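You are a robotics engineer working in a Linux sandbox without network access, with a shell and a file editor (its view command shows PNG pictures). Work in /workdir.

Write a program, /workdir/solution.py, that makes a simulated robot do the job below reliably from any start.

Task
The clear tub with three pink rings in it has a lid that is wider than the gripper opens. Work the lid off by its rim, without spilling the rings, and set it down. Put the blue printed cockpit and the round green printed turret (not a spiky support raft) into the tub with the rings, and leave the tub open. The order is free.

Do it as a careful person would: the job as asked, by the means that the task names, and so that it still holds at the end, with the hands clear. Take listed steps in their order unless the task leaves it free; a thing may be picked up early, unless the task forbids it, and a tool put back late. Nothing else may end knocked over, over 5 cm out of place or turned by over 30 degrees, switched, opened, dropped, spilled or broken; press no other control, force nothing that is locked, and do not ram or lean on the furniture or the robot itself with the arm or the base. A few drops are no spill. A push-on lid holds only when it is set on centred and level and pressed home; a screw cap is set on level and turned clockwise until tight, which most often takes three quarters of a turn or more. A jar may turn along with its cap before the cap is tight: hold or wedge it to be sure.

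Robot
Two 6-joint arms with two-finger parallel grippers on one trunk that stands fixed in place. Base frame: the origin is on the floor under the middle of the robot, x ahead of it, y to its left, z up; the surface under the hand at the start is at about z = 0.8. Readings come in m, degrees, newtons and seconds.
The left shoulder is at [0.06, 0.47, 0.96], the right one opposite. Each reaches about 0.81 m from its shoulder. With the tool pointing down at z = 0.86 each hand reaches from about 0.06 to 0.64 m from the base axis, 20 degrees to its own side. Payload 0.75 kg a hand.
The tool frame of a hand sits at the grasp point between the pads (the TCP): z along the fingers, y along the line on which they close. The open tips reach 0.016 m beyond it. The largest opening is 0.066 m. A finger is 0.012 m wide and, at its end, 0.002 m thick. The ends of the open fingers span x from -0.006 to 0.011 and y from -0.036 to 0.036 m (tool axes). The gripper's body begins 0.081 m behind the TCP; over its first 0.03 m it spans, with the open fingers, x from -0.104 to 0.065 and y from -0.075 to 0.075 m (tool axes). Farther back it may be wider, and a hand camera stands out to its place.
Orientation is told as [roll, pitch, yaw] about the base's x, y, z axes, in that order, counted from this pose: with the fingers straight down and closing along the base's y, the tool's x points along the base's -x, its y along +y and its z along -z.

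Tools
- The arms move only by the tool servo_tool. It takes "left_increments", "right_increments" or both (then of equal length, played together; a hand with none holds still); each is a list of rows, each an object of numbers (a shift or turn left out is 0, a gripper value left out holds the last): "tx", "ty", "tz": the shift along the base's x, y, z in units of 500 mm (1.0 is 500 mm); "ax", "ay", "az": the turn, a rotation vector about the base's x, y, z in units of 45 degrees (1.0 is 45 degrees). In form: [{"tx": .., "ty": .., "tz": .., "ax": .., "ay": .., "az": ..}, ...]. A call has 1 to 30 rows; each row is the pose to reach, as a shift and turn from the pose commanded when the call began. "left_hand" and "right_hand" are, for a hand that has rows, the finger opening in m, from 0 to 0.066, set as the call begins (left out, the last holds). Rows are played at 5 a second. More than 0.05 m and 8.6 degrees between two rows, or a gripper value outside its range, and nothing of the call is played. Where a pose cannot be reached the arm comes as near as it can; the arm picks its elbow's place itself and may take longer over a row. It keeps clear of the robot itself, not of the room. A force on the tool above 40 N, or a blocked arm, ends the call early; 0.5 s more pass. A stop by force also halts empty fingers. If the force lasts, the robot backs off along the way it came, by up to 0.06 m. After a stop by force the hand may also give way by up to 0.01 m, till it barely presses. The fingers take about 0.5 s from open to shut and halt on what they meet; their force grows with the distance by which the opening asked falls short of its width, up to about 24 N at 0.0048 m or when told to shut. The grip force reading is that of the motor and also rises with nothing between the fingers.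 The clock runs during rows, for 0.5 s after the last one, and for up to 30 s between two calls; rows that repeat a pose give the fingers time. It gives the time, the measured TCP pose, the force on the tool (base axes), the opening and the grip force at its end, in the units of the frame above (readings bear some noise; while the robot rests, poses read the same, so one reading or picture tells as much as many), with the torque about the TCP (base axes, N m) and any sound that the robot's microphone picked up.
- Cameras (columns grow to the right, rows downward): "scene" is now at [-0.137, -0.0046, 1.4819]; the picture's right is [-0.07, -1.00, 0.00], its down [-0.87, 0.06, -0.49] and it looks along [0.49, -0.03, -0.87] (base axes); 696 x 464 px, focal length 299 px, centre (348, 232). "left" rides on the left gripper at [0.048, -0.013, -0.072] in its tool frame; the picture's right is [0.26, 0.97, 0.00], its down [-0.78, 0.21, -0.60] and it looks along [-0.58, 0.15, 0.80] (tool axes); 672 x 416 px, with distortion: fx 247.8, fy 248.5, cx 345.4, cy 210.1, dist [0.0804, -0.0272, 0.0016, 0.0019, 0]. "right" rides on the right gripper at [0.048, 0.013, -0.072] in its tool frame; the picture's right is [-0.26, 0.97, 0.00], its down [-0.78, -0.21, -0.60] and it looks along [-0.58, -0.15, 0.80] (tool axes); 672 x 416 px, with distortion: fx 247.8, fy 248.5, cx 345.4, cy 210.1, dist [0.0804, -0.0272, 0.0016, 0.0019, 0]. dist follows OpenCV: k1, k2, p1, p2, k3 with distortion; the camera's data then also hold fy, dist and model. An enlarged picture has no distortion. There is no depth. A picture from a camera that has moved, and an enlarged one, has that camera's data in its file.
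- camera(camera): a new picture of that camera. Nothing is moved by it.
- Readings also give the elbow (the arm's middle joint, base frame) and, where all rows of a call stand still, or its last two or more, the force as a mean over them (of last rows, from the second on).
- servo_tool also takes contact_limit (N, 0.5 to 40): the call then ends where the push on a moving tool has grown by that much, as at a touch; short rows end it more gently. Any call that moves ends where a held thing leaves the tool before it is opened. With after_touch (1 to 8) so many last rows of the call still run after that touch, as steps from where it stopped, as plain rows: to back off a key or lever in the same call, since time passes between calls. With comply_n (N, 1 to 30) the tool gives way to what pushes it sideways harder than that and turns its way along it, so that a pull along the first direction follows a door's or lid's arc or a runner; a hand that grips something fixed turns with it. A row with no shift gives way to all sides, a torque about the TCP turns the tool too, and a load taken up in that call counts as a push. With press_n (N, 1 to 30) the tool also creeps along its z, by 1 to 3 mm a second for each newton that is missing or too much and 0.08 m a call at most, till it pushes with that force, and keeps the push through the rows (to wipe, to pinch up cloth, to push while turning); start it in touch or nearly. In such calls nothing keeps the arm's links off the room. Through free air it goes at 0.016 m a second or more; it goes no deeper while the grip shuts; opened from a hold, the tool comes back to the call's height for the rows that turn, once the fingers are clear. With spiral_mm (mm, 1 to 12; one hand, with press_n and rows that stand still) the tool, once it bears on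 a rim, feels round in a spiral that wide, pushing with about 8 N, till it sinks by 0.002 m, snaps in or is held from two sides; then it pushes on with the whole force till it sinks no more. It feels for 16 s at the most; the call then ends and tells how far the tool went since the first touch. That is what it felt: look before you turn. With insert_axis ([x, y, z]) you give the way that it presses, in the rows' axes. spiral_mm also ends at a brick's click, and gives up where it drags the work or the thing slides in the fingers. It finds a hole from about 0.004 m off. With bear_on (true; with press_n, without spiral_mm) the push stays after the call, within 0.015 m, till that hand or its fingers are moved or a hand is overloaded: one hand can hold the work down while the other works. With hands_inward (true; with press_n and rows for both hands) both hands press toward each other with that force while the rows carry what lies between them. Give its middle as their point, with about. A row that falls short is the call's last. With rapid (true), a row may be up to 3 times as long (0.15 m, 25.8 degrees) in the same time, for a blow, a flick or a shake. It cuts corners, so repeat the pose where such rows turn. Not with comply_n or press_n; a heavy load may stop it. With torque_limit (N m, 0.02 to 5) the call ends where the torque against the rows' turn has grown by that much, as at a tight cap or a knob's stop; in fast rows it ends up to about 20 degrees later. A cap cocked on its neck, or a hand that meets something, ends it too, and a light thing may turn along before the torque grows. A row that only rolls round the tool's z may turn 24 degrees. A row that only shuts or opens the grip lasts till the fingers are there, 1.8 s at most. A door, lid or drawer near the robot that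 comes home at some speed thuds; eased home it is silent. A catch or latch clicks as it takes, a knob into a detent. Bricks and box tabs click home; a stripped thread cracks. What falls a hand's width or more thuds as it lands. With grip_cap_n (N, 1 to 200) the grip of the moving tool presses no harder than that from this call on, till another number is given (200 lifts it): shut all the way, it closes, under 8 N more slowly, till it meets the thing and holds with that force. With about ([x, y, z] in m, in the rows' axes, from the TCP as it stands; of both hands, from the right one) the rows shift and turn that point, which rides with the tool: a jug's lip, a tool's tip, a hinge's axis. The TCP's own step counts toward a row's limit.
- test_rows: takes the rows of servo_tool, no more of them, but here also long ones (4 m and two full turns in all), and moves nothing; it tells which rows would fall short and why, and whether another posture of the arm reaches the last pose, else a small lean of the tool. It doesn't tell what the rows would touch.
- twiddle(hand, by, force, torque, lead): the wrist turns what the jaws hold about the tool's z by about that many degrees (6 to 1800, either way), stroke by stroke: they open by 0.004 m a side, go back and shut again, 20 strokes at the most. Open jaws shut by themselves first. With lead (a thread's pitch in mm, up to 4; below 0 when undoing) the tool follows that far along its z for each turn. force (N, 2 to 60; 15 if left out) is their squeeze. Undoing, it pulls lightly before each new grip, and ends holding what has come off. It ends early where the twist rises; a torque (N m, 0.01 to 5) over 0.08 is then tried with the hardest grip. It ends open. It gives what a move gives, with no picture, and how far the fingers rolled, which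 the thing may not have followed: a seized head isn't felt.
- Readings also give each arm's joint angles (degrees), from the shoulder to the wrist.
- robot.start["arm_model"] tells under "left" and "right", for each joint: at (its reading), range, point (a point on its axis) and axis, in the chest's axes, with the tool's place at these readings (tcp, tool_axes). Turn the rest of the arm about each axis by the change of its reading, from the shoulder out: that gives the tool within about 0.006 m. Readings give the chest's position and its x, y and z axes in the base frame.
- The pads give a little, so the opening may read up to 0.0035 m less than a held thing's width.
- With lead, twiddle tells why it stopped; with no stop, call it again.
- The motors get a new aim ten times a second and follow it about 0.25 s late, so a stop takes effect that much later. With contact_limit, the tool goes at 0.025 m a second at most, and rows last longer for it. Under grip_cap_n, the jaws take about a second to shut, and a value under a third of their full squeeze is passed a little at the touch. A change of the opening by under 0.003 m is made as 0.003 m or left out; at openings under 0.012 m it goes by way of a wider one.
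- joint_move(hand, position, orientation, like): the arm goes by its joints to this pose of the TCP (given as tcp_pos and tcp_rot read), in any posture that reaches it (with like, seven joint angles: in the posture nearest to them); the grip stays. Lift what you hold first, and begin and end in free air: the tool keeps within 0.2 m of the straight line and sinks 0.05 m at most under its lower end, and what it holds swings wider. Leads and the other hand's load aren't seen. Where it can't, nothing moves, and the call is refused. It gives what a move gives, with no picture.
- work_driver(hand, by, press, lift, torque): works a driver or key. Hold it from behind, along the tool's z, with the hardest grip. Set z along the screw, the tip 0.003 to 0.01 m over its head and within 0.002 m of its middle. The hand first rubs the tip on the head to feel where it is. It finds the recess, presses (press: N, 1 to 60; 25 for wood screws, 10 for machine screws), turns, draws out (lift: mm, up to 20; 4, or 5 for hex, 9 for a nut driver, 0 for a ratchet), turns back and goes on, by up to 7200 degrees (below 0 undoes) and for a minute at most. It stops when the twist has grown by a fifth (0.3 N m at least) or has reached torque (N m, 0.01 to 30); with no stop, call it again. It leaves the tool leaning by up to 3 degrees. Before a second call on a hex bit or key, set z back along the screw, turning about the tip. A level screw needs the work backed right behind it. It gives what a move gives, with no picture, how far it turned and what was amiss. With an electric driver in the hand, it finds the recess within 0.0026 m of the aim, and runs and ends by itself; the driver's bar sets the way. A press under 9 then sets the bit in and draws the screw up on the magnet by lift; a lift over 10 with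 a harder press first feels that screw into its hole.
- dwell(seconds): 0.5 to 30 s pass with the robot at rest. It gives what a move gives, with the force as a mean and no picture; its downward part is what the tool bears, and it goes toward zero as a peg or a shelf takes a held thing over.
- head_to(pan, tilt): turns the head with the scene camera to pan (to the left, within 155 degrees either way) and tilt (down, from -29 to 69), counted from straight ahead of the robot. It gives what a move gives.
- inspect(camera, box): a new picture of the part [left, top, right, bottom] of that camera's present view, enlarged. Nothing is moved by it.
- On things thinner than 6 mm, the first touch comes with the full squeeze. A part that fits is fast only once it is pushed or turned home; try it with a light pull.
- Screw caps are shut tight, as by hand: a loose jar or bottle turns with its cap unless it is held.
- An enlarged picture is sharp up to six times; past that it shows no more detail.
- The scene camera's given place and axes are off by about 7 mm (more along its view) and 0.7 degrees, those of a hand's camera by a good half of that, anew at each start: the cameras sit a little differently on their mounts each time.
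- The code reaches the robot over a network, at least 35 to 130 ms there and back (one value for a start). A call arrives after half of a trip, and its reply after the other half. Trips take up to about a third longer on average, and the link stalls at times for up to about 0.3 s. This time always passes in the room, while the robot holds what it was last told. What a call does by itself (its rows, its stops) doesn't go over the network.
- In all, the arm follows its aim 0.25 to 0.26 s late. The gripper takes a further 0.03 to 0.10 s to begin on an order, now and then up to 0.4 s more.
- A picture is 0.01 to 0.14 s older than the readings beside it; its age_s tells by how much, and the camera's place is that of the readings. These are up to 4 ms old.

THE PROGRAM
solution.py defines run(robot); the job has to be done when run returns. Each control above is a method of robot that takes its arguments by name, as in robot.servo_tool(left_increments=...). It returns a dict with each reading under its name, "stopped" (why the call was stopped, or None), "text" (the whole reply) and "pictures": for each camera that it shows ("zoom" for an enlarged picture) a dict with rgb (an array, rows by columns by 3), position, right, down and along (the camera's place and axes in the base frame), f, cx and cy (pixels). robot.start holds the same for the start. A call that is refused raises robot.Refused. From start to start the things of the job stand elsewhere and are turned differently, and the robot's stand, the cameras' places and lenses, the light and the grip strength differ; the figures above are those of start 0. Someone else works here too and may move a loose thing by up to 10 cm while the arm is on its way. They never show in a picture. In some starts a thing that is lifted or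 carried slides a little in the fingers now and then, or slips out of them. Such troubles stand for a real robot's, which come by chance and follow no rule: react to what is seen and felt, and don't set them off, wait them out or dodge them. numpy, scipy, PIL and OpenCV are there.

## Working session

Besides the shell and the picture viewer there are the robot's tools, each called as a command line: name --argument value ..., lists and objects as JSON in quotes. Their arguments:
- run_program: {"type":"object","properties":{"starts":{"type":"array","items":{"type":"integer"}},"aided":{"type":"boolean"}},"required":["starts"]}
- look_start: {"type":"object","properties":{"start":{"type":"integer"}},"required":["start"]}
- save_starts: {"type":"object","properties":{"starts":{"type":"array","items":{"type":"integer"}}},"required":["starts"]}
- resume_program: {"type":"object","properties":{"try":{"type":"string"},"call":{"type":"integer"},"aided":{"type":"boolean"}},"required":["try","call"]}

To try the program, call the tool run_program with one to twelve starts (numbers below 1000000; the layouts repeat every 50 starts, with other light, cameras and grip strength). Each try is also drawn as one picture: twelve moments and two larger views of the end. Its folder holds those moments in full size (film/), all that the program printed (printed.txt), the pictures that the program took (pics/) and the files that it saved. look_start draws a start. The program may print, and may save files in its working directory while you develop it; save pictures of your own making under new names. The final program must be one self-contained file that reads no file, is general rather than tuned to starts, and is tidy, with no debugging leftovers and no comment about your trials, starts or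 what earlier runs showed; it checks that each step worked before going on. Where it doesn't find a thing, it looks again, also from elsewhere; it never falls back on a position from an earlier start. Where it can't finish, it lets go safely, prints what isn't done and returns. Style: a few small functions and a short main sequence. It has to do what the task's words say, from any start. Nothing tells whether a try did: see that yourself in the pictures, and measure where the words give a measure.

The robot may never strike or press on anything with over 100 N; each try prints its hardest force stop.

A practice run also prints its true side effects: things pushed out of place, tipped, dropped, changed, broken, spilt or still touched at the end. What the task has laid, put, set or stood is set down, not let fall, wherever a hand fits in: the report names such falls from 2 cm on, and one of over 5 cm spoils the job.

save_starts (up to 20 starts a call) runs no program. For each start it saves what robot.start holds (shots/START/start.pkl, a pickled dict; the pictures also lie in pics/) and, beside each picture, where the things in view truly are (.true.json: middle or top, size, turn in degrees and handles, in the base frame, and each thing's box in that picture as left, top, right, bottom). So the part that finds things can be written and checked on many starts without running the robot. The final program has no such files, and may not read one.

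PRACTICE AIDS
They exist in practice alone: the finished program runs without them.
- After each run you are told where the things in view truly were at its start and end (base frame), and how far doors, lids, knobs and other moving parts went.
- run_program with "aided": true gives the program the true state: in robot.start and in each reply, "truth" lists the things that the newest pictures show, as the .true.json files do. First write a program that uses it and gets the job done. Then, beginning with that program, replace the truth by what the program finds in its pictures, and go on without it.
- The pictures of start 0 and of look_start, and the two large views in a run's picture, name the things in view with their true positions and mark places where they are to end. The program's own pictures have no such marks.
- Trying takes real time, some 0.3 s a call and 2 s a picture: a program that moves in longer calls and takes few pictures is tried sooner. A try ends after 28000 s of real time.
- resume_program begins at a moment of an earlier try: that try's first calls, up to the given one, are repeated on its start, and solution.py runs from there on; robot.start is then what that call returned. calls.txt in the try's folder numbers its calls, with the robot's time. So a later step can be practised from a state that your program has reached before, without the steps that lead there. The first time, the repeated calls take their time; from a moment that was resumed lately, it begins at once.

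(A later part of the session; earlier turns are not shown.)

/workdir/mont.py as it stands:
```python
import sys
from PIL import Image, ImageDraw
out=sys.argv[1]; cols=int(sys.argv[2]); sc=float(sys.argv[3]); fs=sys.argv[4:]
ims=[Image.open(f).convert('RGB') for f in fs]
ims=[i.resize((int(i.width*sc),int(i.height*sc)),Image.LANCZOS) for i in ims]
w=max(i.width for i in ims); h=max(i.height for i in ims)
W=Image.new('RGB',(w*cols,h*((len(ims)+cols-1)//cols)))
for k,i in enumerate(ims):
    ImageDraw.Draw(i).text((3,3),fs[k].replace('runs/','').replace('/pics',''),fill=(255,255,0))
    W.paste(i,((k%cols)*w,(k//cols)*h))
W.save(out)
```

run_program --starts '[0,2,4,6,7,8,9,10,11,13,14,17]' --aided true

```text
start 0: the program ran to its end; ended at 7 s after 6 calls; force stops 0; side effects: none; picture: runs/012_start0/film.png
truly, at the start (base frame, m): print tub middle [0.33, -0.1, 0.836], turned -90.0 degrees; printed cockpit middle [0.375, 0.044, 0.812], turned -170.0 degrees; printed turret middle [0.401, 0.211, 0.814], turned -140.0 degrees; print tub lid middle [0.33, -0.1, 0.87], turned -90.0 degrees; printed collar middle [0.293, -0.101, 0.825], turned -91.0 degrees; printed collar middle [0.293, -0.153, 0.825], turned -91.0 degrees; printed collar middle [0.294, -0.049, 0.825], turned -91.0 degrees; cockpit print middle [0.59, 0.07, 0.918], turned -90.0 degrees; turret print middle [0.59, 0.132, 0.921], turned -90.0 degrees; support raft middle [0.485, 0.205, 0.81], turned -110.0 degrees; loaded build plate middle [0.59, 0.1, 0.856], turned -90.0 degrees; support raft middle [0.485, -0.325, 0.812], turned -50.0 degrees; plastic scraper middle [0.548, -0.06, 0.803], turned -15.0 degrees; printed hull middle [0.55, -0.23, 0.815], turned -90.0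 degrees; printed cockpit middle [0.57, 0.31, 0.814], turned -70.0 degrees
truly, at the end (base frame, m): print tub middle [0.33, -0.1, 0.836], turned -90.0 degrees; printed cockpit middle [0.375, 0.044, 0.812], turned -170.0 degrees; printed turret middle [0.401, 0.211, 0.814], turned -140.0 degrees; masking tape middle [0.49, -0.475, 0.809], turned -90.0 degrees; support raft middle [0.485, -0.325, 0.812], turned -50.0 degrees; sponge middle [0.51, -0.56, 0.816]; printed collar middle [0.293, -0.153, 0.825], turned -91.0 degrees; beaker middle [0.59, -0.4, 0.845], turned -90.0 degrees; steel parts tray middle [0.57, 0.35, 0.81], turned -88.0 degrees; printed collar middle [0.52, 0.66, 0.813], turned -50.0 degrees; print tub lid middle [0.33, -0.1, 0.87], turned -90.0 degrees; printed cockpit middle [0.57, 0.31, 0.814], turned -70.0 degrees; support raft middle [0.485, 0.205, 0.81], turned -110.0 degrees; support raft middle [0.61, 0.5, 0.808], turned -25.0 degrees; stirring bar middle [0.61, -0.53, 0.805], turned -70.0 degrees; printed collar middle [0.293, -0.101, 0.825], turned -91.0 degrees

start 2: the program ran to its end; ended at 6 s after 6 calls; force stops 0; side effects: none; picture: runs/012_start2/film.png
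truly, at the start (base frame, m): print tub middle [0.38, -0.15, 0.836], turned -90.0 degrees; printed cockpit middle [0.381, 0.054, 0.812], turned 29.0 degrees; printed turret middle [0.418, 0.213, 0.814], turned 50.0 degrees; print tub lid middle [0.38, -0.15, 0.87], turned -90.0 degrees; printed collar middle [0.344, -0.099, 0.825], turned -91.0 degrees; printed collar middle [0.343, -0.151, 0.825], turned -91.0 degrees; printed collar middle [0.343, -0.203, 0.825], turned -91.0 degrees; support raft middle [0.535, 0.155, 0.81], turned -110.0 degrees; turret print middle [0.64, 0.082, 0.921], turned -90.0 degrees; cockpit print middle [0.64, 0.02, 0.918], turned -90.0 degrees; loaded build plate middle [0.64, 0.05, 0.856], turned -90.0 degrees; plastic scraper middle [0.598, -0.109, 0.803], turned -15.0 degrees; printed hull middle [0.6, -0.28, 0.815], turned -90.0 degrees; support raft middle [0.535, -0.375, 0.812], turned -50.0 degrees
truly, at the end (base frame, m): print tub middle [0.38, -0.15, 0.836], turned -90.0 degrees; printed cockpit middle [0.381, 0.054, 0.812], turned 29.0 degrees; printed turret middle [0.418, 0.213, 0.814], turned 50.0 degrees; printed collar middle [0.343, -0.203, 0.825], turned -91.0 degrees; support raft middle [0.535, -0.375, 0.812], turned -50.0 degrees; masking tape middle [0.54, -0.525, 0.809], turned -90.0 degrees; print tub lid middle [0.38, -0.15, 0.87], turned -90.0 degrees; printed collar middle [0.343, -0.151, 0.825], turned -91.0 degrees; sponge middle [0.56, -0.61, 0.816]; printed collar middle [0.57, 0.61, 0.813], turned -50.0 degrees; beaker middle [0.64, -0.45, 0.845], turned -90.0 degrees; printed collar middle [0.344, -0.099, 0.825], turned -91.0 degrees; printed hull middle [0.6, -0.28, 0.815], turned -90.0 degrees

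start 4: the program ran to its end; ended at 6 s after 6 calls; force stops 0; side effects: none; picture: runs/012_start4/film.png
truly, at the start (base frame, m): print tub middle [0.38, -0.1, 0.836], turned -90.0 degrees; printed cockpit middle [0.345, 0.037, 0.812], turned -180.0 degrees; printed turret middle [0.491, 0.271, 0.814], turned 19.0 degrees; print tub lid middle [0.38, -0.1, 0.87], turned -90.0 degrees; printed collar middle [0.343, -0.101, 0.825], turned -91.0 degrees; printed collar middle [0.344, -0.049, 0.825], turned -91.0 degrees; printed collar middle [0.343, -0.153, 0.825], turned -91.0 degrees; support raft middle [0.535, 0.205, 0.81], turned -110.0 degrees; turret print middle [0.64, 0.132, 0.921], turned -90.0 degrees; cockpit print middle [0.64, 0.07, 0.918], turned -90.0 degrees; loaded build plate middle [0.64, 0.1, 0.856], turned -90.0 degrees; plastic scraper middle [0.598, -0.059, 0.803], turned -15.0 degrees; printed cockpit middle [0.62, 0.31, 0.814], turned -70.0 degrees; support raft middle [0.535, -0.325, 0.812], turned -50.0 degrees; printed hull middle [0.6, -0.23, 0.815], turned -90.0 degrees; steel parts tray middle [0.62, 0.35, 0.81], turned -88.0 degrees
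truly, at the end (base frame, m): print tub middle [0.38, -0.1, 0.836], turned -90.0 degrees; printed cockpit middle [0.345, 0.037, 0.812], turned -180.0 degrees; printed turret middle [0.491, 0.271, 0.814], turned 19.0 degrees; masking tape middle [0.54, -0.475, 0.809], turned -90.0 degrees; support raft middle [0.535, -0.325, 0.812], turned -50.0 degrees; printed collar middle [0.343, -0.153, 0.825], turned -91.0 degrees; sponge middle [0.56, -0.56, 0.816]; print tub lid middle [0.38, -0.1, 0.87], turned -90.0 degrees; printed collar middle [0.343, -0.101, 0.825], turned -91.0 degrees; beaker middle [0.64, -0.4, 0.845], turned -90.0 degrees; printed collar middle [0.57, 0.66, 0.813], turned -50.0 degrees; support raft middle [0.535, 0.205, 0.81], turned -110.0 degrees; steel parts tray middle [0.62, 0.35, 0.81], turned -88.0 degrees; printed cockpit middle [0.62, 0.31, 0.814], turned -70.0 degrees

start 6: the program ran to its end; ended at 7 s after 6 calls; force stops 0; side effects: none; picture: runs/012_start6/film.png
truly, at the start (base frame, m): print tub middle [0.43, -0.15, 0.836], turned -90.0 degrees; printed cockpit middle [0.347, 0.07, 0.812], turned 85.0 degrees; printed turret middle [0.385, 0.162, 0.814], turned 78.0 degrees; print tub lid middle [0.43, -0.15, 0.87], turned -90.0 degrees; printed collar middle [0.394, -0.099, 0.825], turned -91.0 degrees; printed collar middle [0.393, -0.151, 0.825], turned -91.0 degrees; printed collar middle [0.393, -0.203, 0.825], turned -91.0 degrees; support raft middle [0.585, 0.155, 0.81], turned -110.0 degrees; turret print middle [0.69, 0.082, 0.921], turned -90.0 degrees; cockpit print middle [0.69, 0.02, 0.918], turned -90.0 degrees
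truly, at the end (base frame, m): print tub middle [0.43, -0.15, 0.836], turned -90.0 degrees; printed cockpit middle [0.347, 0.07, 0.812], turned 85.0 degrees; printed turret middle [0.385, 0.162, 0.814], turned 78.0 degrees; printed collar middle [0.393, -0.203, 0.825], turned -91.0 degrees; print tub lid middle [0.43, -0.15, 0.87], turned -90.0 degrees; printed collar middle [0.393, -0.151, 0.825], turned -91.0 degrees; support raft middle [0.585, -0.375, 0.812], turned -50.0 degrees; masking tape middle [0.59, -0.525, 0.809], turned -90.0 degrees; printed collar middle [0.394, -0.099, 0.825], turned -91.0 degrees; sponge middle [0.61, -0.61, 0.816]

start 7: the program ran to its end; ended at 7 s after 6 calls; force stops 0; side effects: none; picture: runs/012_start7/film.png
truly, at the start (base frame, m): print tub middle [0.38, -0.2, 0.836], turned -90.0 degrees; printed cockpit middle [0.274, 0.133, 0.812], turned 63.0 degrees; printed turret middle [0.471, 0.124, 0.814], turned 72.0 degrees; print tub lid middle [0.38, -0.2, 0.87], turned -90.0 degrees; printed collar middle [0.344, -0.149, 0.825], turned -91.0 degrees; printed collar middle [0.343, -0.201, 0.825], turned -91.0 degrees; printed collar middle [0.343, -0.253, 0.825], turned -91.0 degrees; support raft middle [0.535, 0.105, 0.81], turned -110.0 degrees; turret print middle [0.64, 0.032, 0.921], turned -90.0 degrees; cockpit print middle [0.64, -0.03, 0.918], turned -90.0 degrees; loaded build plate middle [0.64, 0.0, 0.856], turned -90.0 degrees
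truly, at the end (base frame, m): print tub middle [0.38, -0.2, 0.836], turned -90.0 degrees; printed cockpit middle [0.274, 0.133, 0.812], turned 63.0 degrees; printed turret middle [0.471, 0.124, 0.814], turned 72.0 degrees; printed collar middle [0.343, -0.253, 0.825], turned -91.0 degrees; print tub lid middle [0.38, -0.2, 0.87], turned -90.0 degrees; printed collar middle [0.343, -0.201, 0.825], turned -91.0 degrees; support raft middle [0.535, -0.425, 0.812], turned -50.0 degrees; masking tape middle [0.54, -0.575, 0.809], turned -90.0 degrees; printed collar middle [0.344, -0.149, 0.825], turned -91.0 degrees; printed collar middle [0.57, 0.56, 0.813], turned -50.0 degrees; printed hull middle [0.6, -0.33, 0.815], turned -90.0 degrees; beaker middle [0.64, -0.5, 0.845], turned -90.0 degrees; sponge middle [0.56, -0.66, 0.816]

start 8: the program ran to its end; ended at 6 s after 6 calls; force stops 0; side effects: none; picture: runs/012_start8/film.png
truly, at the start (base frame, m): print tub middle [0.38, -0.2, 0.836], turned -90.0 degrees; printed cockpit middle [0.352, 0.168, 0.812], turned -38.0 degrees; printed turret middle [0.562, 0.015, 0.814], turned -23.0 degrees; print tub lid middle [0.38, -0.2, 0.87], turned -90.0 degrees; printed collar middle [0.343, -0.253, 0.825], turned -91.0 degrees; printed collar middle [0.343, -0.201, 0.825], turned -91.0 degrees; printed collar middle [0.344, -0.149, 0.825], turned -91.0 degrees; support raft middle [0.535, 0.105, 0.81], turned -110.0 degrees; printed hull middle [0.6, -0.33, 0.815], turned -90.0 degrees; support raft middle [0.535, -0.425, 0.812], turned -50.0 degrees; turret print middle [0.64, 0.032, 0.921], turned -90.0 degrees; plastic scraper middle [0.598, -0.16, 0.803], turned -15.0 degrees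; cockpit print middle [0.64, -0.03, 0.918], turned -90.0 degrees; loaded build plate middle [0.64, 0.0, 0.856], turned -90.0 degrees; printed cockpit middle [0.62, 0.21, 0.814], turned -70.0 degrees; sanding block middle [0.704, -0.22, 0.815], turned -90.0 degrees
truly, at the end (base frame, m): print tub middle [0.38, -0.2, 0.836], turned -90.0 degrees; printed cockpit middle [0.352, 0.168, 0.812], turned -38.0 degrees; printed turret middle [0.562, 0.015, 0.814], turned -23.0 degrees; printed collar middle [0.343, -0.253, 0.825], turned -91.0 degrees; print tub lid middle [0.38, -0.2, 0.87], turned -90.0 degrees; printed collar middle [0.343, -0.201, 0.825], turned -91.0 degrees; support raft middle [0.535, -0.425, 0.812], turned -50.0 degrees; masking tape middle [0.54, -0.575, 0.809], turned -90.0 degrees; printed collar middle [0.344, -0.149, 0.825], turned -91.0 degrees; printed collar middle [0.57, 0.56, 0.813], turned -50.0 degrees; sponge middle [0.56, -0.66, 0.816]; printed hull middle [0.6, -0.33, 0.815], turned -90.0 degrees; beaker middle [0.64, -0.5, 0.845], turned -90.0 degrees

start 9: the program ran to its end; ended at 6 s after 6 calls; force stops 0; side effects: none; picture: runs/012_start9/film.png
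truly, at the start (base frame, m): print tub middle [0.38, -0.15, 0.836], turned -90.0 degrees; printed cockpit middle [0.429, 0.038, 0.812], turned -86.0 degrees; printed turret middle [0.344, 0.021, 0.814], turned -38.0 degrees; print tub lid middle [0.38, -0.15, 0.87], turned -90.0 degrees; printed collar middle [0.343, -0.203, 0.825], turned -91.0 degrees; printed collar middle [0.343, -0.151, 0.825], turned -91.0 degrees; printed collar middle [0.344, -0.099, 0.825], turned -91.0 degrees; support raft middle [0.535, -0.375, 0.812], turned -50.0 degrees; printed hull middle [0.6, -0.28, 0.815], turned -90.0 degrees; support raft middle [0.535, 0.155, 0.81], turned -110.0 degrees; cockpit print middle [0.64, 0.02, 0.918], turned -90.0 degrees; turret print middle [0.64, 0.082, 0.921], turned -90.0 degrees; plastic scraper middle [0.598, -0.109, 0.803], turned -15.0 degrees; loaded build plate middle [0.64, 0.05, 0.856], turned -90.0 degrees; beaker middle [0.64, -0.45, 0.845], turned -90.0 degrees; masking tape middle [0.54, -0.525, 0.809], turned -90.0 degrees
truly, at the end (base frame, m): print tub middle [0.38, -0.15, 0.836], turned -90.0 degrees; printed cockpit middle [0.429, 0.038, 0.812], turned -86.0 degrees; printed turret middle [0.344, 0.021, 0.814], turned -38.0 degrees; printed collar middle [0.343, -0.203, 0.825], turned -91.0 degrees; support raft middle [0.535, -0.375, 0.812], turned -50.0 degrees; masking tape middle [0.54, -0.525, 0.809], turned -90.0 degrees; print tub lid middle [0.38, -0.15, 0.87], turned -90.0 degrees; printed collar middle [0.343, -0.151, 0.825], turned -91.0 degrees; sponge middle [0.56, -0.61, 0.816]; printed collar middle [0.57, 0.61, 0.813], turned -50.0 degrees; beaker middle [0.64, -0.45, 0.845], turned -90.0 degrees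; printed collar middle [0.344, -0.099, 0.825], turned -91.0 degrees; printed hull middle [0.6, -0.28, 0.815], turned -90.0 degrees

start 10: the program ran to its end; ended at 7 s after 6 calls; force stops 0; side effects: none; picture: runs/012_start10/film.png
truly, at the start (base frame, m): print tub middle [0.43, -0.2, 0.836], turned -90.0 degrees; printed cockpit middle [0.336, 0.071, 0.812], turned -162.0 degrees; printed turret middle [0.557, -0.052, 0.814], turned -82.0 degrees; printed collar middle [0.394, -0.149, 0.825], turned -91.0 degrees; print tub lid middle [0.43, -0.2, 0.87], turned -90.0 degrees; printed collar middle [0.393, -0.201, 0.825], turned -91.0 degrees; printed collar middle [0.393, -0.253, 0.825], turned -91.0 degrees; support raft middle [0.585, 0.105, 0.81], turned -110.0 degrees; turret print middle [0.69, 0.032, 0.921], turned -90.0 degrees; cockpit print middle [0.69, -0.03, 0.918], turned -90.0 degrees; loaded build plate middle [0.69, 0.0, 0.856], turned -90.0 degrees
truly, at the end (base frame, m): print tub middle [0.43, -0.2, 0.836], turned -90.0 degrees; printed cockpit middle [0.336, 0.071, 0.812], turned -162.0 degrees; printed turret middle [0.557, -0.052, 0.814], turned -82.0 degrees; printed collar middle [0.393, -0.253, 0.825], turned -91.0 degrees; print tub lid middle [0.43, -0.2, 0.87], turned -90.0 degrees; printed collar middle [0.393, -0.201, 0.825], turned -91.0 degrees; support raft middle [0.585, -0.425, 0.812], turned -50.0 degrees; printed collar middle [0.394, -0.149, 0.825], turned -91.0 degrees; masking tape middle [0.59, -0.575, 0.809], turned -90.0 degrees; printed collar middle [0.62, 0.56, 0.813], turned -50.0 degrees

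start 11: the program ran to its end; ended at 6 s after 6 calls; force stops 0; side effects: none; picture: runs/012_start11/film.png
truly, at the start (base frame, m): print tub middle [0.33, -0.2, 0.836], turned -90.0 degrees; printed cockpit middle [0.377, 0.183, 0.812], turned -128.0 degrees; printed turret middle [0.418, -0.027, 0.814], turned 63.0 degrees; print tub lid middle [0.33, -0.2, 0.87], turned -90.0 degrees; printed collar middle [0.293, -0.253, 0.825], turned -91.0 degrees; printed collar middle [0.293, -0.201, 0.825], turned -91.0 degrees; printed collar middle [0.294, -0.149, 0.825], turned -91.0 degrees; printed hull middle [0.55, -0.33, 0.815], turned -90.0 degrees; plastic scraper middle [0.548, -0.159, 0.803], turned -15.0 degrees; support raft middle [0.485, -0.425, 0.812], turned -50.0 degrees; support raft middle [0.485, 0.105, 0.81], turned -110.0 degrees; cockpit print middle [0.59, -0.03, 0.918], turned -90.0 degrees; turret print middle [0.59, 0.032, 0.921], turned -90.0 degrees; sanding block middle [0.654, -0.22, 0.815], turned -90.0 degrees; loaded build plate middle [0.59, 0.0, 0.856], turned -90.0 degrees; beaker middle [0.59, -0.5, 0.845], turned -90.0 degrees
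truly, at the end (base frame, m): print tub middle [0.33, -0.2, 0.836], turned -90.0 degrees; printed cockpit middle [0.377, 0.183, 0.812], turned -128.0 degrees; printed turret middle [0.418, -0.027, 0.814], turned 63.0 degrees; printed collar middle [0.293, -0.253, 0.825], turned -91.0 degrees; print tub lid middle [0.33, -0.2, 0.87], turned -90.0 degrees; support raft middle [0.485, -0.425, 0.812], turned -50.0 degrees; printed collar middle [0.293, -0.201, 0.825], turned -91.0 degrees; masking tape middle [0.49, -0.575, 0.809], turned -90.0 degrees; printed collar middle [0.52, 0.56, 0.813], turned -50.0 degrees; beaker middle [0.59, -0.5, 0.845], turned -90.0 degrees; printed hull middle [0.55, -0.33, 0.815], turned -90.0 degrees; printed collar middle [0.294, -0.149, 0.825], turned -91.0 degrees; sponge middle [0.51, -0.66, 0.816]; support raft middle [0.61, 0.4, 0.808], turned -25.0 degrees; steel parts tray middle [0.57, 0.25, 0.81], turned -88.0 degrees; curing chamber door middle [0.694, 0.546, 0.948], turned to 0.0 degrees (shut 0.0, open 115.0)
truly, parts that move: curing chamber door turns from 0 (shut) to 115 (open) degrees: 0 at the start, 0 to 0 on the way, 0 at the end

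start 13: the program ran to its end; ended at 6 s after 6 calls; force stops 0; side effects: none; picture: runs/012_start13/film.png
truly, at the start (base frame, m): print tub middle [0.43, -0.1, 0.836], turned -90.0 degrees; printed cockpit middle [0.546, 0.071, 0.812], turned 169.0 degrees; printed turret middle [0.603, 0.046, 0.814], turned 112.0 degrees; print tub lid middle [0.43, -0.1, 0.87], turned -90.0 degrees; printed collar middle [0.393, -0.153, 0.825], turned -91.0 degrees; printed collar middle [0.393, -0.101, 0.825], turned -91.0 degrees; printed collar middle [0.394, -0.049, 0.825], turned -91.0 degrees; support raft middle [0.585, -0.325, 0.812], turned -50.0 degrees; printed hull middle [0.65, -0.23, 0.815], turned -90.0 degrees; support raft middle [0.585, 0.205, 0.81], turned -110.0 degrees; plastic scraper middle [0.648, -0.059, 0.803], turned -15.0 degrees; cockpit print middle [0.69, 0.07, 0.918], turned -90.0 degrees; turret print middle [0.69, 0.132, 0.921], turned -90.0 degrees
truly, at the end (base frame, m): print tub middle [0.43, -0.1, 0.836], turned -90.0 degrees; printed cockpit middle [0.546, 0.071, 0.812], turned 169.0 degrees; printed turret middle [0.603, 0.046, 0.814], turned 112.0 degrees; masking tape middle [0.59, -0.475, 0.809], turned -90.0 degrees; printed collar middle [0.393, -0.153, 0.825], turned -91.0 degrees; support raft middle [0.585, -0.325, 0.812], turned -50.0 degrees; sponge middle [0.61, -0.56, 0.816]; print tub lid middle [0.43, -0.1, 0.87], turned -90.0 degrees; printed collar middle [0.393, -0.101, 0.825], turned -91.0 degrees

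start 14: the program ran to its end; ended at 6 s after 6 calls; force stops 0; side effects: none; picture: runs/012_start14/film.png
truly, at the start (base frame, m): print tub middle [0.33, -0.15, 0.836], turned -90.0 degrees; printed cockpit middle [0.224, 0.191, 0.812], turned -75.0 degrees; printed turret middle [0.447, -0.026, 0.814], turned -137.0 degrees; print tub lid middle [0.33, -0.15, 0.87], turned -90.0 degrees; printed collar middle [0.293, -0.151, 0.825], turned -91.0 degrees; printed collar middle [0.293, -0.203, 0.825], turned -91.0 degrees; printed collar middle [0.294, -0.099, 0.825], turned -91.0 degrees; support raft middle [0.485, 0.155, 0.81], turned -110.0 degrees; cockpit print middle [0.59, 0.02, 0.918], turned -90.0 degrees; turret print middle [0.59, 0.082, 0.921], turned -90.0 degrees; plastic scraper middle [0.548, -0.109, 0.803], turned -15.0 degrees; loaded build plate middle [0.59, 0.05, 0.856], turned -90.0 degrees; printed hull middle [0.55, -0.28, 0.815], turned -90.0 degrees; support raft middle [0.485, -0.375, 0.812], turned -50.0 degrees; sanding block middle [0.654, -0.17, 0.815], turned -90.0 degrees; printed cockpit middle [0.57, 0.26, 0.814], turned -70.0 degrees
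truly, at the end (base frame, m): print tub middle [0.33, -0.15, 0.836], turned -90.0 degrees; printed cockpit middle [0.224, 0.191, 0.812], turned -75.0 degrees; printed turret middle [0.447, -0.026, 0.814], turned -137.0 degrees; support raft middle [0.485, -0.375, 0.812], turned -50.0 degrees; masking tape middle [0.49, -0.525, 0.809], turned -90.0 degrees; printed collar middle [0.293, -0.203, 0.825], turned -91.0 degrees; print tub lid middle [0.33, -0.15, 0.87], turned -90.0 degrees; sponge middle [0.51, -0.61, 0.816]; beaker middle [0.59, -0.45, 0.845], turned -90.0 degrees; printed collar middle [0.52, 0.61, 0.813], turned -50.0 degrees; printed collar middle [0.293, -0.151, 0.825], turned -91.0 degrees; printed hull middle [0.55, -0.28, 0.815], turned -90.0 degrees; steel parts tray middle [0.57, 0.3, 0.81], turned -88.0 degrees; support raft middle [0.61, 0.45, 0.808], turned -25.0 degrees; printed collar middle [0.294, -0.099, 0.825], turned -91.0 degrees; printed cockpit middle [0.57, 0.26, 0.814], turned -70.0 degrees

start 17: the program ran to its end; ended at 6 s after 6 calls; force stops 0; side effects: none; picture: runs/012_start17/film.png
truly, at the start (base frame, m): print tub middle [0.38, -0.15, 0.836], turned -90.0 degrees; printed cockpit middle [0.367, 0.182, 0.812], turned -173.0 degrees; printed turret middle [0.401, 0.002, 0.814], turned 48.0 degrees; print tub lid middle [0.38, -0.15, 0.87], turned -90.0 degrees; printed collar middle [0.343, -0.203, 0.825], turned -91.0 degrees; printed collar middle [0.343, -0.151, 0.825], turned -91.0 degrees; printed collar middle [0.344, -0.099, 0.825], turned -91.0 degrees; support raft middle [0.535, -0.375, 0.812], turned -50.0 degrees; support raft middle [0.535, 0.155, 0.81], turned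 -110.0 degrees; printed hull middle [0.6, -0.28, 0.815], turned -90.0 degrees; turret print middle [0.64, 0.082, 0.921], turned -90.0 degrees; cockpit print middle [0.64, 0.02, 0.918], turned -90.0 degrees; plastic scraper middle [0.598, -0.11, 0.803], turned -15.0 degrees; loaded build plate middle [0.64, 0.05, 0.856], turned -90.0 degrees; beaker middle [0.64, -0.45, 0.845], turned -90.0 degrees; sanding block middle [0.704, -0.17, 0.815], turned -90.0 degrees
truly, at the end (base frame, m): print tub middle [0.38, -0.15, 0.836], turned -90.0 degrees; printed cockpit middle [0.367, 0.182, 0.812], turned -173.0 degrees; printed turret middle [0.401, 0.002, 0.814], turned 48.0 degrees; printed collar middle [0.343, -0.203, 0.825], turned -91.0 degrees; support raft middle [0.535, -0.375, 0.812], turned -50.0 degrees; masking tape middle [0.54, -0.525, 0.809], turned -90.0 degrees; print tub lid middle [0.38, -0.15, 0.87], turned -90.0 degrees; printed collar middle [0.343, -0.151, 0.825], turned -91.0 degrees; sponge middle [0.56, -0.61, 0.816]; printed collar middle [0.57, 0.61, 0.813], turned -50.0 degrees; beaker middle [0.64, -0.45, 0.845], turned -90.0 degrees; printed collar middle [0.344, -0.099, 0.825], turned -91.0 degrees; printed hull middle [0.6, -0.28, 0.815], turned -90.0 degrees
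```

```bash
cd /workdir; ls runs/012_start0 runs/012_start0/pics; python3 mont.py /tmp/m.png 2 1 runs/012_start8/pics/00[1-9]_*.png runs/012_start13/pics/00[1-9]_*.png
```

```text
runs/012_start0:
calls.txt
data.pkl
film
film.png
pics
printed.txt
solution.py

runs/012_start0/pics:
000_left.json
000_left.png
000_right.json
000_right.png
000_scene.json
000_scene.png
005_scene.json
005_scene.png
006_zoom.json
006_zoom.png
007_zoom.json
007_zoom.png
```

View /tmp/m.png

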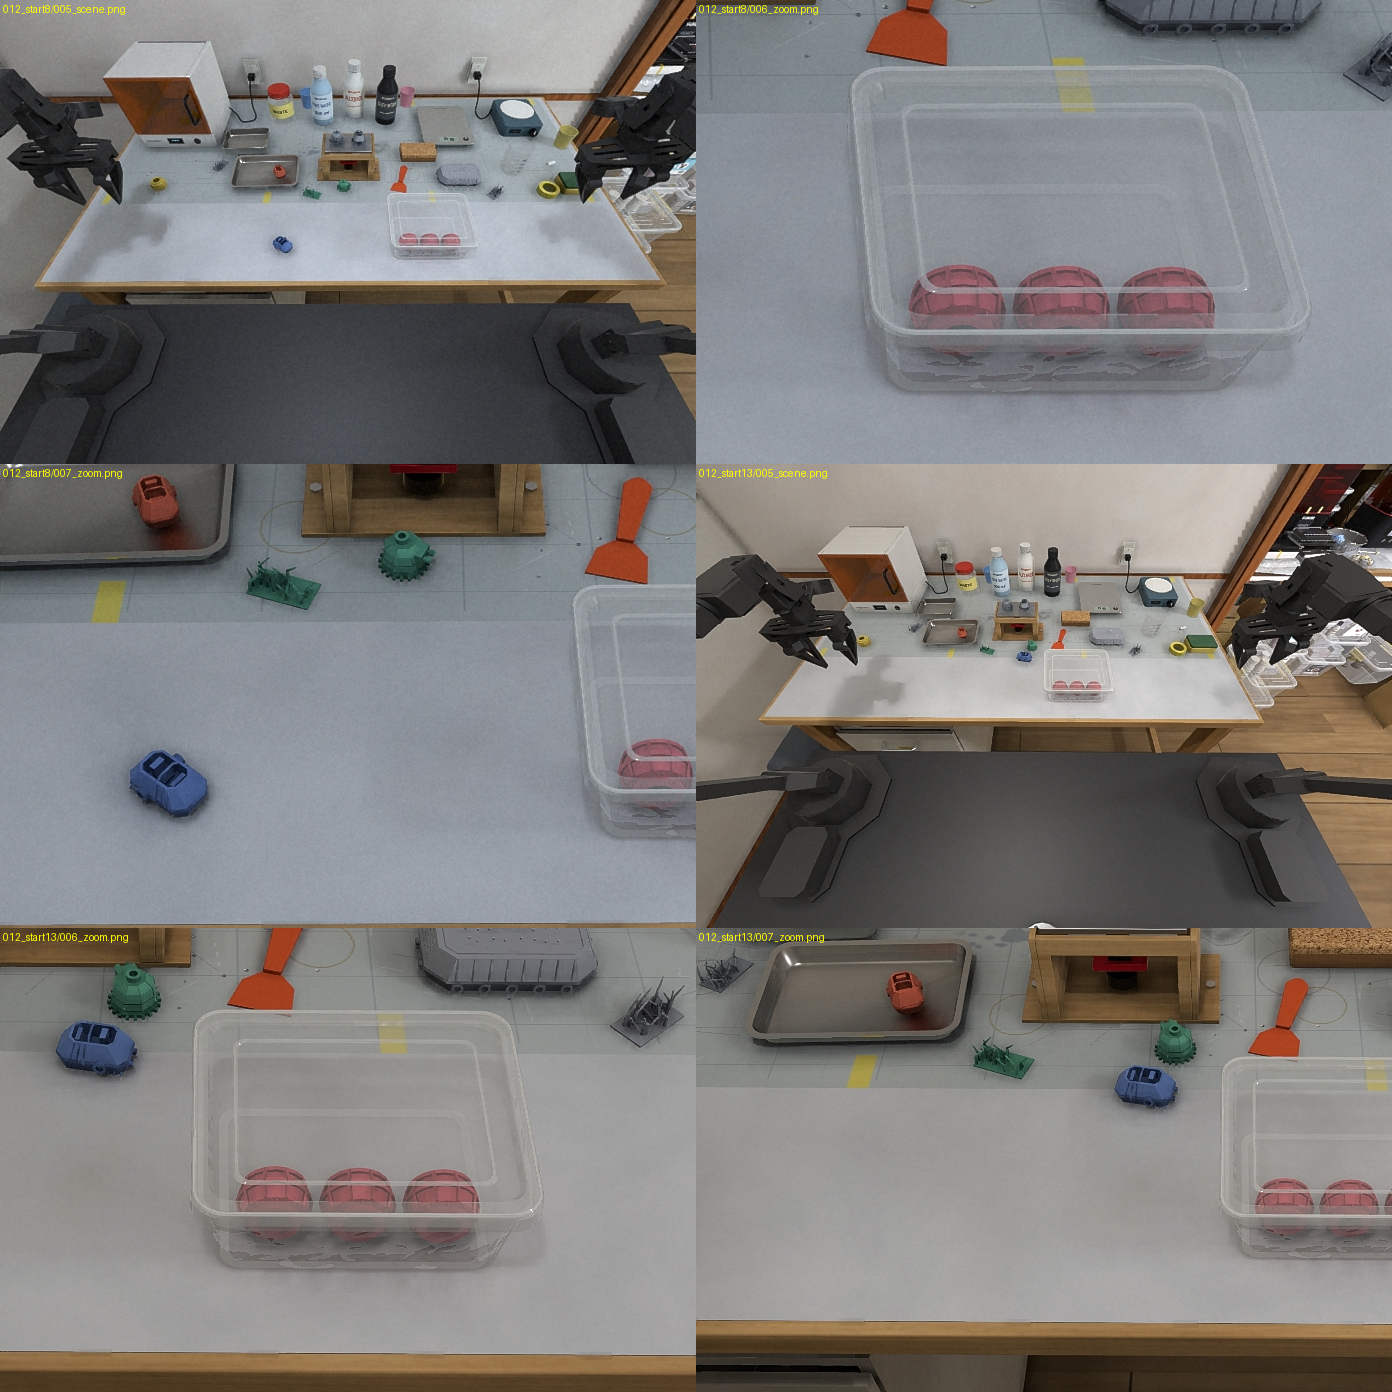

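```bash
cd /workdir; cat > see.py <<'E'
import math
import cv2
import numpy as np
from scipy.spatial.transform import Rotation

TABLE = 0.8
PIXEL = 0.001

def project(pic, points):
    d = np.asarray(points, float) - pic["position"]
    depth = np.maximum(d @ pic["along"], 1e-3)
    a, b = d @ pic["right"] / depth, d @ pic["down"] / depth
    if pic.get("dist") is not None:
        k1, k2, p1, p2, k3 = pic["dist"]
        r2 = np.minimum(a * a + b * b, 3.0)
        k = 1 + r2 * (k1 + r2 * (k2 + r2 * k3))
        a, b = a * k + 2 * p1 * a * b + p2 * (r2 + 2 * a * a), b * k + p1 * (r2 + 2 * b * b) + 2 * p2 * a * b
    return pic["cx"] + pic["f"] * a, pic["cy"] + pic.get("fy", pic["f"]) * b

class Plan:
    def __init__(self, pic, centre, half, z, white=None):
        self.z, self.eye = z, np.array(pic["position"])
        self.origin = np.array(centre[:2]) - half
        rows, cols = np.round(2 * np.ones(2) * half / PIXEL).astype(int)
        x, y = np.meshgrid(self.origin[0] + PIXEL * np.arange(rows), self.origin[1] + PIXEL * np.arange(cols), indexing="ij")
        u, v = project(pic, np.dstack([x, y, np.full_like(x, z)]))
        rgb = np.asarray(pic["rgb"], np.float32)
        grey = rgb.mean(2)
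        self.white = np.median(rgb[(grey > np.percentile(grey, 55)) & (grey <= np.percentile(grey, 92))], axis=0)
        self.rgb = cv2.remap(cv2.GaussianBlur(rgb / self.white, (0, 0), 0.7), u.astype(np.float32), v.astype(np.float32), cv2.INTER_LINEAR)
        self.hsv = cv2.cvtColor(self.rgb.astype(np.float32), cv2.COLOR_RGB2HSV)
    def show(self):
        return np.clip(self.rgb[::-1, ::-1] * 170, 0, 255).astype(np.uint8)
E
cat > t1.py <<'E'
from see import *
import pickle,glob
from PIL import Image
ims=[]
for f in sorted(glob.glob('runs/012_*/data.pkl')):
    D=pickle.load(open(f,'rb'))
    tub=[t['centre'] for t in D['truth'] if t['name']=='print tub'][0]
    P=Plan(D['tub'],tub,0.13,0.874)
    g=P.rgb.min(2); rid=cv2.morphologyEx(g,cv2.MORPH_TOPHAT,np.ones((9,9),np.uint8))
    ims.append(np.vstack([P.show(),np.repeat(np.clip(rid[::-1,::-1]*1000,0,255).astype(np.uint8)[...,None],3,2)]))
    print(f,P.white, D['scene']['f'], list(D['tub'].keys()) if len(ims)==1 else '')
Image.fromarray(np.vstack([np.hstack(ims[:6]),np.hstack(ims[6:])])).save('/tmp/m.png')
E
python3 t1.py
```

```text
runs/012_start0/data.pkl [162. 160. 153.] 298.9 ['position', 'right', 'down', 'along', 'f', 'cx', 'cy', 'age_s', 'rgb']
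runs/012_start10/data.pkl [134. 138. 141.] 285.6 
runs/012_start11/data.pkl [120. 124. 127.] 340.8 
runs/012_start13/data.pkl [158. 156. 155.] 271.4 
runs/012_start14/data.pkl [138. 138. 141.] 318.5 
runs/012_start17/data.pkl [132. 132. 130.] 333.8 
runs/012_start2/data.pkl [141. 140. 139.] 293.6 
runs/012_start4/data.pkl [153. 162. 169.] 289.8 
runs/012_start6/data.pkl [148. 146. 144.] 290.8 
runs/012_start7/data.pkl [144. 143. 140.] 292.0 
runs/012_start8/data.pkl [146. 152. 160.] 325.8 
runs/012_start9/data.pkl [158. 161. 166.] 306.8 
```

View /tmp/m.png

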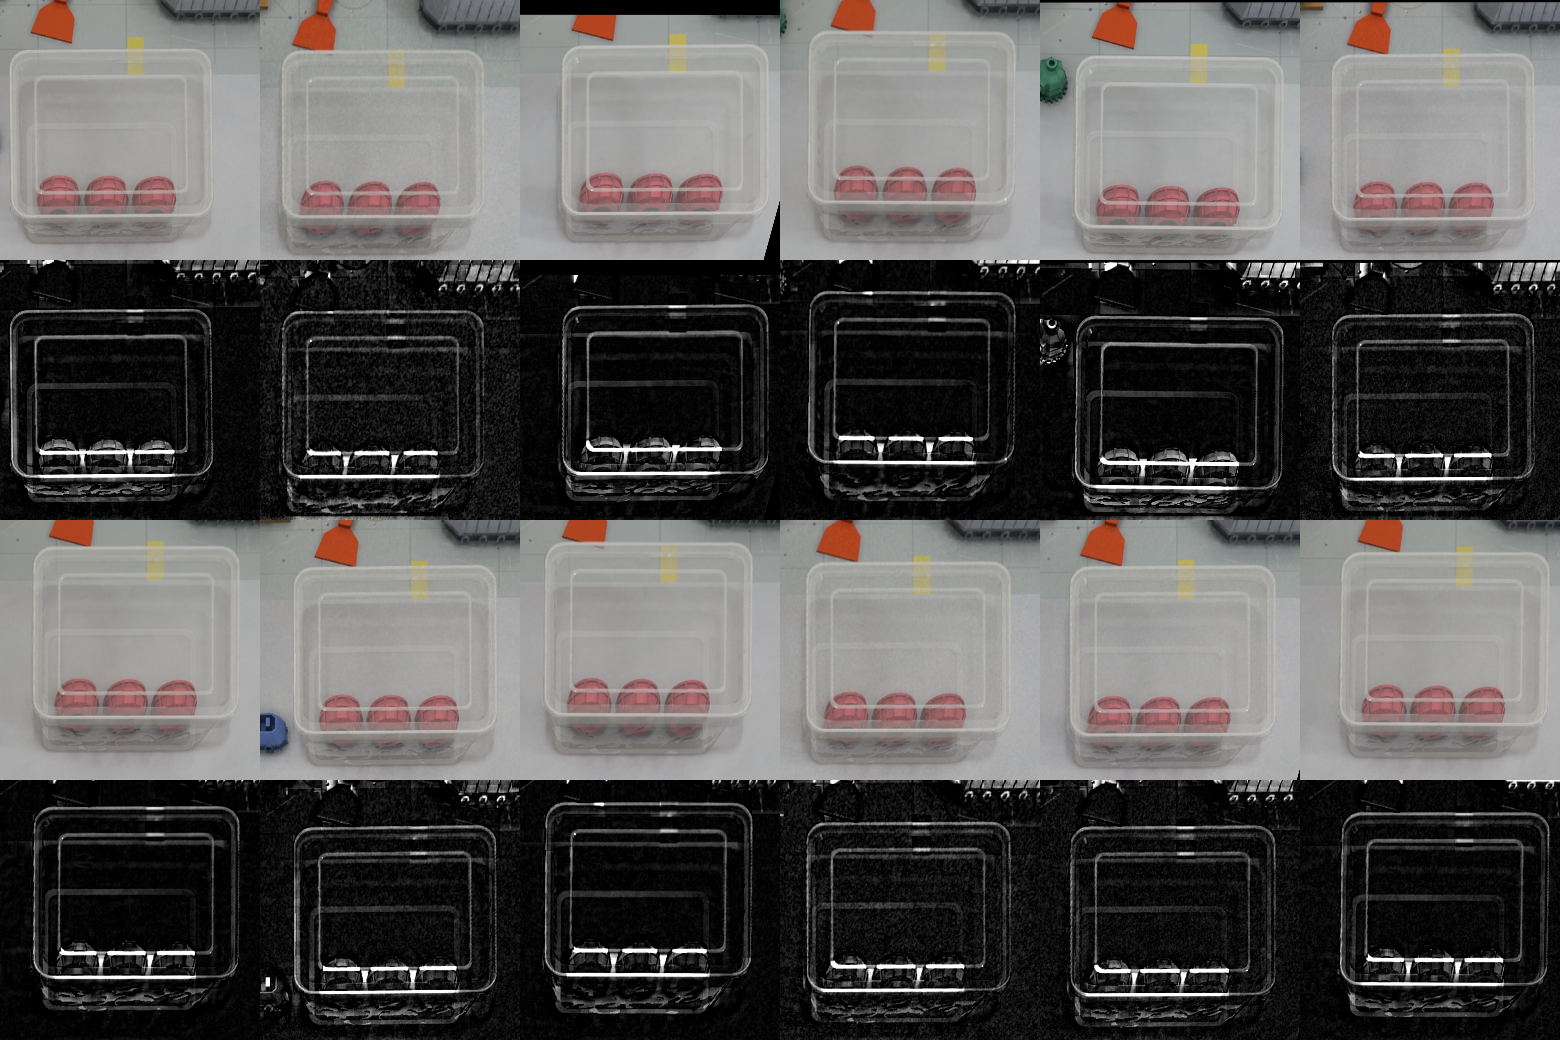

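```bash
cd /workdir; cat >> see.py <<'E'
    def mask(self, hue, spread, sat):
        h, s, v = cv2.split(self.hsv)
        return ((np.abs((h - hue + 180) % 360 - 180) < spread) & (s > sat) & (v > 0.08)).astype(np.uint8)
    def blobs(self, mask, least):
        out = []
        for c in cv2.findContours(mask, cv2.RETR_EXTERNAL, cv2.CHAIN_APPROX_NONE)[0]:
            if cv2.contourArea(c) * PIXEL ** 2 > least:
                filled = cv2.drawContours(np.zeros_like(mask), [c], 0, 1, -1)
                pts = self.origin + PIXEL * np.argwhere(filled)
                out.append(dict(xy=pts.mean(0), pts=pts, area=len(pts) * PIXEL ** 2, core=cv2.distanceTransform(filled, cv2.DIST_L2, 5).max() * PIXEL,
                  hull=cv2.contourArea(cv2.convexHull(c))*PIXEL**2, rad=cv2.minEnclosingCircle(c)[1]*PIXEL, hsv=np.percentile(self.hsv[filled>0],[10,50,90],axis=0)))
        return out
E
cat > t2.py <<'E'
from see import *
import pickle,glob
np.set_printoptions(precision=2,suppress=True,linewidth=200)
for f in sorted(glob.glob('runs/012_*/data.pkl'))[:12]:
    D=pickle.load(open(f,'rb'))
    tub=np.array([t['centre'] for t in D['truth'] if t['name']=='print tub'][0])
    print(f)
    if f.split('/')[1] in('012_start0','012_start8'):
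      P=Plan(D['scene'],[0.45,0],np.array([0.3,0.7]),0.815)
      for nm,h,sp in(('pink',350,14),('blue',222,20),('green',155,30)):
        for b in P.blobs(P.mask(h,sp,0.25),0.0003): print('  full',nm,(b['xy']-tub[:2]).round(3),'A %.0f core %.0f rad %.0f'%(b['area']*1e6,b['core']*1e3,b['rad']*1e3),b['hsv'].T.tolist().__repr__()[:0],b['hsv'][:,0],b['hsv'][:,1],b['hsv'][:,2])
    P=Plan(D['parts'],tub+[0.04,0.25,0],0.2,0.812)
    for nm,h,sp in(('blue',222,20),('green',155,30)):
        for b in P.blobs(P.mask(h,sp,0.25),0.0003): print('  zoom',nm,(b['xy']-tub[:2]).round(3),'A %.0f core %.1f rad %.1f sol %.2f'%(b['area']*1e6,b['core']*1e3,b['rad']*1e3,b['area']/b['hull']),b['hsv'][:,0],b['hsv'][:,1],b['hsv'][:,2])
E
python3 t2.py
```

```text
runs/012_start0/data.pkl
  full pink [0.26 0.22] A 358 core 8 rad 19  [0.8  2.02 3.66] [0.73 0.78 0.81] [0.19 0.4  0.47]
  full pink [-0.01  0.01] A 356 core 7 rad 17  [351.9  352.75 353.4 ] [0.27 0.31 0.34] [0.92 1.01 1.06]
  full pink [-0.02 -0.04] A 339 core 7 rad 16  [351.39 352.24 353.24] [0.26 0.3  0.33] [0.96 1.03 1.07]
  full pink [-0.01  0.07] A 412 core 7 rad 17  [351.65 352.44 353.04] [0.26 0.31 0.34] [0.98 1.04 1.09]
  full pink [-0.03  0.07] A 420 core 6 rad 21  [351.38 352.46 353.39] [0.26 0.29 0.32] [0.93 0.99 1.07]
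  full pink [-0.03 -0.04] A 436 core 7 rad 20  [350.97 352.67 353.66] [0.26 0.3  0.33] [0.9  0.98 1.11]
  full pink [-0.03  0.02] A 453 core 7 rad 20  [350.95 352.11 353.42] [0.26 0.3  0.34] [0.9  0.99 1.07]
  full blue [0.04 0.16] A 1830 core 21 rad 27  [221.09 221.66 222.55] [0.31 0.47 0.52] [0.56 0.76 0.89]
  full green [ 0.19 -0.44] A 4709 core 28 rad 50  [131.56 133.85 135.27] [0.3  0.35 0.36] [0.51 0.52 0.54]
  full green [0.14 0.32] A 1163 core 13 rad 25  [155.67 157.01 158.64] [0.28 0.4  0.47] [0.42 0.55 0.67]
  full green [0.06 0.33] A 1182 core 17 rad 21  [157.26 158.97 160.49] [0.3  0.41 0.45] [0.55 0.66 0.81]
  zoom blue [0.04 0.16] A 1948 core 21.0 rad 28.0 sol 0.99 [220.28 220.97 221.94] [0.4  0.46 0.56] [0.34 0.72 0.82]
  zoom green [0.14 0.32] A 1401 core 13.8 rad 29.7 sol 0.93 [150.02 152.19 153.73] [0.35 0.43 0.5 ] [0.32 0.48 0.59]
  zoom green [0.06 0.33] A 1426 core 17.6 rad 24.2 sol 0.97 [151.67 153.64 155.09] [0.36 0.42 0.47] [0.36 0.58 0.73]
runs/012_start10/data.pkl
  zoom blue [-0.1   0.28] A 1896 core 20.4 rad 27.6 sol 0.99 [219.05 220.73 222.4 ] [0.41 0.48 0.58] [0.38 0.75 0.9 ]
  zoom green [0.14 0.31] A 1351 core 13.8 rad 29.2 sol 0.94 [152.78 155.29 157.73] [0.35 0.45 0.53] [0.32 0.5  0.61]
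  zoom green [0.11 0.15] A 1411 core 18.0 rad 25.1 sol 1.00 [152.93 155.27 158.21] [0.37 0.44 0.52] [0.3  0.57 0.75]
runs/012_start11/data.pkl
  zoom blue [0.04 0.37] A 1935 core 20.2 rad 28.4 sol 0.99 [219.98 220.57 221.32] [0.41 0.48 0.61] [0.35 0.7  0.8 ]
  zoom green [0.14 0.29] A 1373 core 14.0 rad 28.7 sol 0.92 [152.86 154.18 155.86] [0.37 0.45 0.54] [0.3  0.47 0.58]
  zoom green [0.08 0.16] A 1449 core 17.4 rad 27.7 sol 0.95 [152.84 154.35 156.74] [0.38 0.44 0.5 ] [0.34 0.54 0.68]
runs/012_start13/data.pkl
  zoom blue [0.13 0.17] A 2296 core 24.2 rad 30.4 sol 1.00 [220.11 221.   221.96] [0.39 0.47 0.56] [0.35 0.69 0.87]
  zoom green [0.18 0.14] A 1662 core 18.0 rad 29.8 sol 0.97 [151.95 155.34 157.21] [0.35 0.43 0.47] [0.34 0.55 0.72]
  zoom green [0.16 0.3 ] A 1456 core 14.0 rad 30.5 sol 0.93 [152.43 153.77 155.12] [0.34 0.43 0.49] [0.32 0.5  0.6 ]
runs/012_start14/data.pkl
  zoom blue [-0.12  0.34] A 1472 core 18.0 rad 26.9 sol 0.99 [220.66 221.38 222.55] [0.4  0.46 0.58] [0.34 0.67 0.85]
  zoom green [0.14 0.3 ] A 1460 core 14.2 rad 30.2 sol 0.91 [152.51 153.82 155.47] [0.37 0.44 0.52] [0.31 0.48 0.58]
  zoom green [0.1  0.12] A 1424 core 18.2 rad 24.7 sol 0.98 [152.05 153.99 155.94] [0.37 0.43 0.5 ] [0.31 0.55 0.69]
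runs/012_start17/data.pkl
  zoom blue [-0.03  0.32] A 1949 core 21.0 rad 28.4 sol 0.99 [219.66 220.9  222.32] [0.41 0.48 0.57] [0.35 0.72 0.84]
  zoom green [0.13 0.3 ] A 1341 core 13.8 rad 29.1 sol 0.92 [151.96 153.88 155.8 ] [0.36 0.45 0.51] [0.33 0.5  0.62]
  zoom green [0.01 0.15] A 1391 core 17.4 rad 26.5 sol 0.95 [151.79 153.54 155.48] [0.37 0.43 0.48] [0.37 0.55 0.7 ]
runs/012_start2/data.pkl
  zoom blue [0.01 0.2 ] A 1995 core 20.6 rad 29.1 sol 0.99 [219.87 220.44 221.43] [0.39 0.47 0.58] [0.33 0.67 0.82]
  zoom green [0.16 0.3 ] A 1433 core 14.2 rad 30.2 sol 0.92 [151.83 153.11 154.23] [0.36 0.45 0.51] [0.34 0.51 0.63]
  zoom green [0.05 0.36] A 1528 core 17.8 rad 26.5 sol 0.96 [151.54 153.18 154.35] [0.37 0.43 0.48] [0.34 0.55 0.69]
runs/012_start4/data.pkl
  zoom blue [-0.04  0.13] A 1927 core 20.6 rad 28.2 sol 1.00 [219.62 220.93 222.24] [0.4  0.47 0.59] [0.36 0.73 0.86]
  zoom green [0.14 0.29] A 1384 core 13.8 rad 29.8 sol 0.90 [153.57 155.31 157.54] [0.36 0.44 0.52] [0.32 0.49 0.61]
  zoom green [0.1  0.36] A 1540 core 18.0 rad 25.5 sol 0.96 [153.59 155.38 158.36] [0.36 0.43 0.49] [0.34 0.55 0.71]
runs/012_start6/data.pkl
  zoom blue [-0.07  0.23] A 1837 core 18.2 rad 30.2 sol 0.98 [220.68 221.32 222.25] [0.4  0.47 0.57] [0.37 0.72 0.87]
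  zoom green [0.17 0.31] A 1472 core 14.4 rad 31.3 sol 0.90 [152.55 153.93 154.91] [0.35 0.44 0.5 ] [0.33 0.5  0.62]
  zoom green [-0.03  0.32] A 1479 core 17.4 rad 28.2 sol 0.95 [152.86 154.19 155.51] [0.37 0.42 0.47] [0.36 0.56 0.71]
runs/012_start7/data.pkl
  zoom blue [-0.11  0.34] A 1801 core 18.6 rad 28.6 sol 0.98 [219.81 221.24 223.07] [0.4  0.47 0.58] [0.35 0.74 0.88]
  zoom green [0.14 0.31] A 1361 core 13.8 rad 29.1 sol 0.95 [151.29 153.81 156.21] [0.36 0.44 0.5 ] [0.33 0.5  0.64]
  zoom green [0.09 0.33] A 1478 core 17.2 rad 28.0 sol 0.96 [151.52 153.86 155.78] [0.36 0.43 0.47] [0.36 0.57 0.72]
runs/012_start8/data.pkl
  full pink [0.27 0.2 ] A 619 core 10 rad 22  [  0.96 355.71 359.1 ] [0.79 0.84 0.91] [0.18 0.4  0.46]
  full pink [-0.03  0.05] A 495 core 7 rad 21  [349.72 350.87 352.39] [0.26 0.3  0.33] [1.   1.06 1.14]
  full pink [-0.03 -0.01] A 441 core 7 rad 20  [349.97 351.23 352.37] [0.26 0.29 0.33] [0.95 1.05 1.13]
  full pink [-0.03 -0.06] A 466 core 7 rad 20  [350.27 350.87 352.19] [0.26 0.3  0.33] [0.99 1.07 1.15]
  full blue [-0.04  0.37] A 1767 core 19 rad 28  [219.92 220.76 221.87] [0.32 0.48 0.56] [0.59 0.81 1.05]
  full green [ 0.2  -0.45] A 1945 core 18 rad 33  [130.38 134.42 136.58] [0.28 0.31 0.35] [0.48 0.52 0.57]
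  full green [0.17 0.21] A 1351 core 18 rad 23  [156.42 159.9  164.28] [0.29 0.42 0.46] [0.53 0.66 0.81]
  full green [0.14 0.3 ] A 1174 core 13 rad 25  [159.33 160.81 164.68] [0.28 0.4  0.46] [0.53 0.64 0.73]
  zoom blue [-0.04  0.37] A 1823 core 19.0 rad 28.9 sol 0.99 [219.39 220.74 222.14] [0.4  0.47 0.59] [0.35 0.68 0.87]
  zoom green [0.17 0.21] A 1564 core 18.4 rad 26.0 sol 0.97 [152.97 155.18 158.14] [0.38 0.44 0.49] [0.35 0.54 0.72]
  zoom green [0.14 0.3 ] A 1405 core 14.0 rad 29.1 sol 0.92 [153.59 155.47 158.43] [0.35 0.44 0.51] [0.32 0.5  0.62]
runs/012_start9/data.pkl
  zoom blue [0.06 0.17] A 1845 core 18.2 rad 30.2 sol 1.00 [220.18 220.98 222.  ] [0.4  0.47 0.57] [0.35 0.68 0.82]
  zoom green [0.16 0.29] A 1446 core 14.2 rad 30.2 sol 0.91 [153.8  155.05 156.45] [0.35 0.44 0.49] [0.34 0.5  0.63]
  zoom green [-0.03  0.16] A 1307 core 18.2 rad 23.0 sol 0.98 [153.57 155.07 157.11] [0.38 0.43 0.47] [0.35 0.6  0.73]
```

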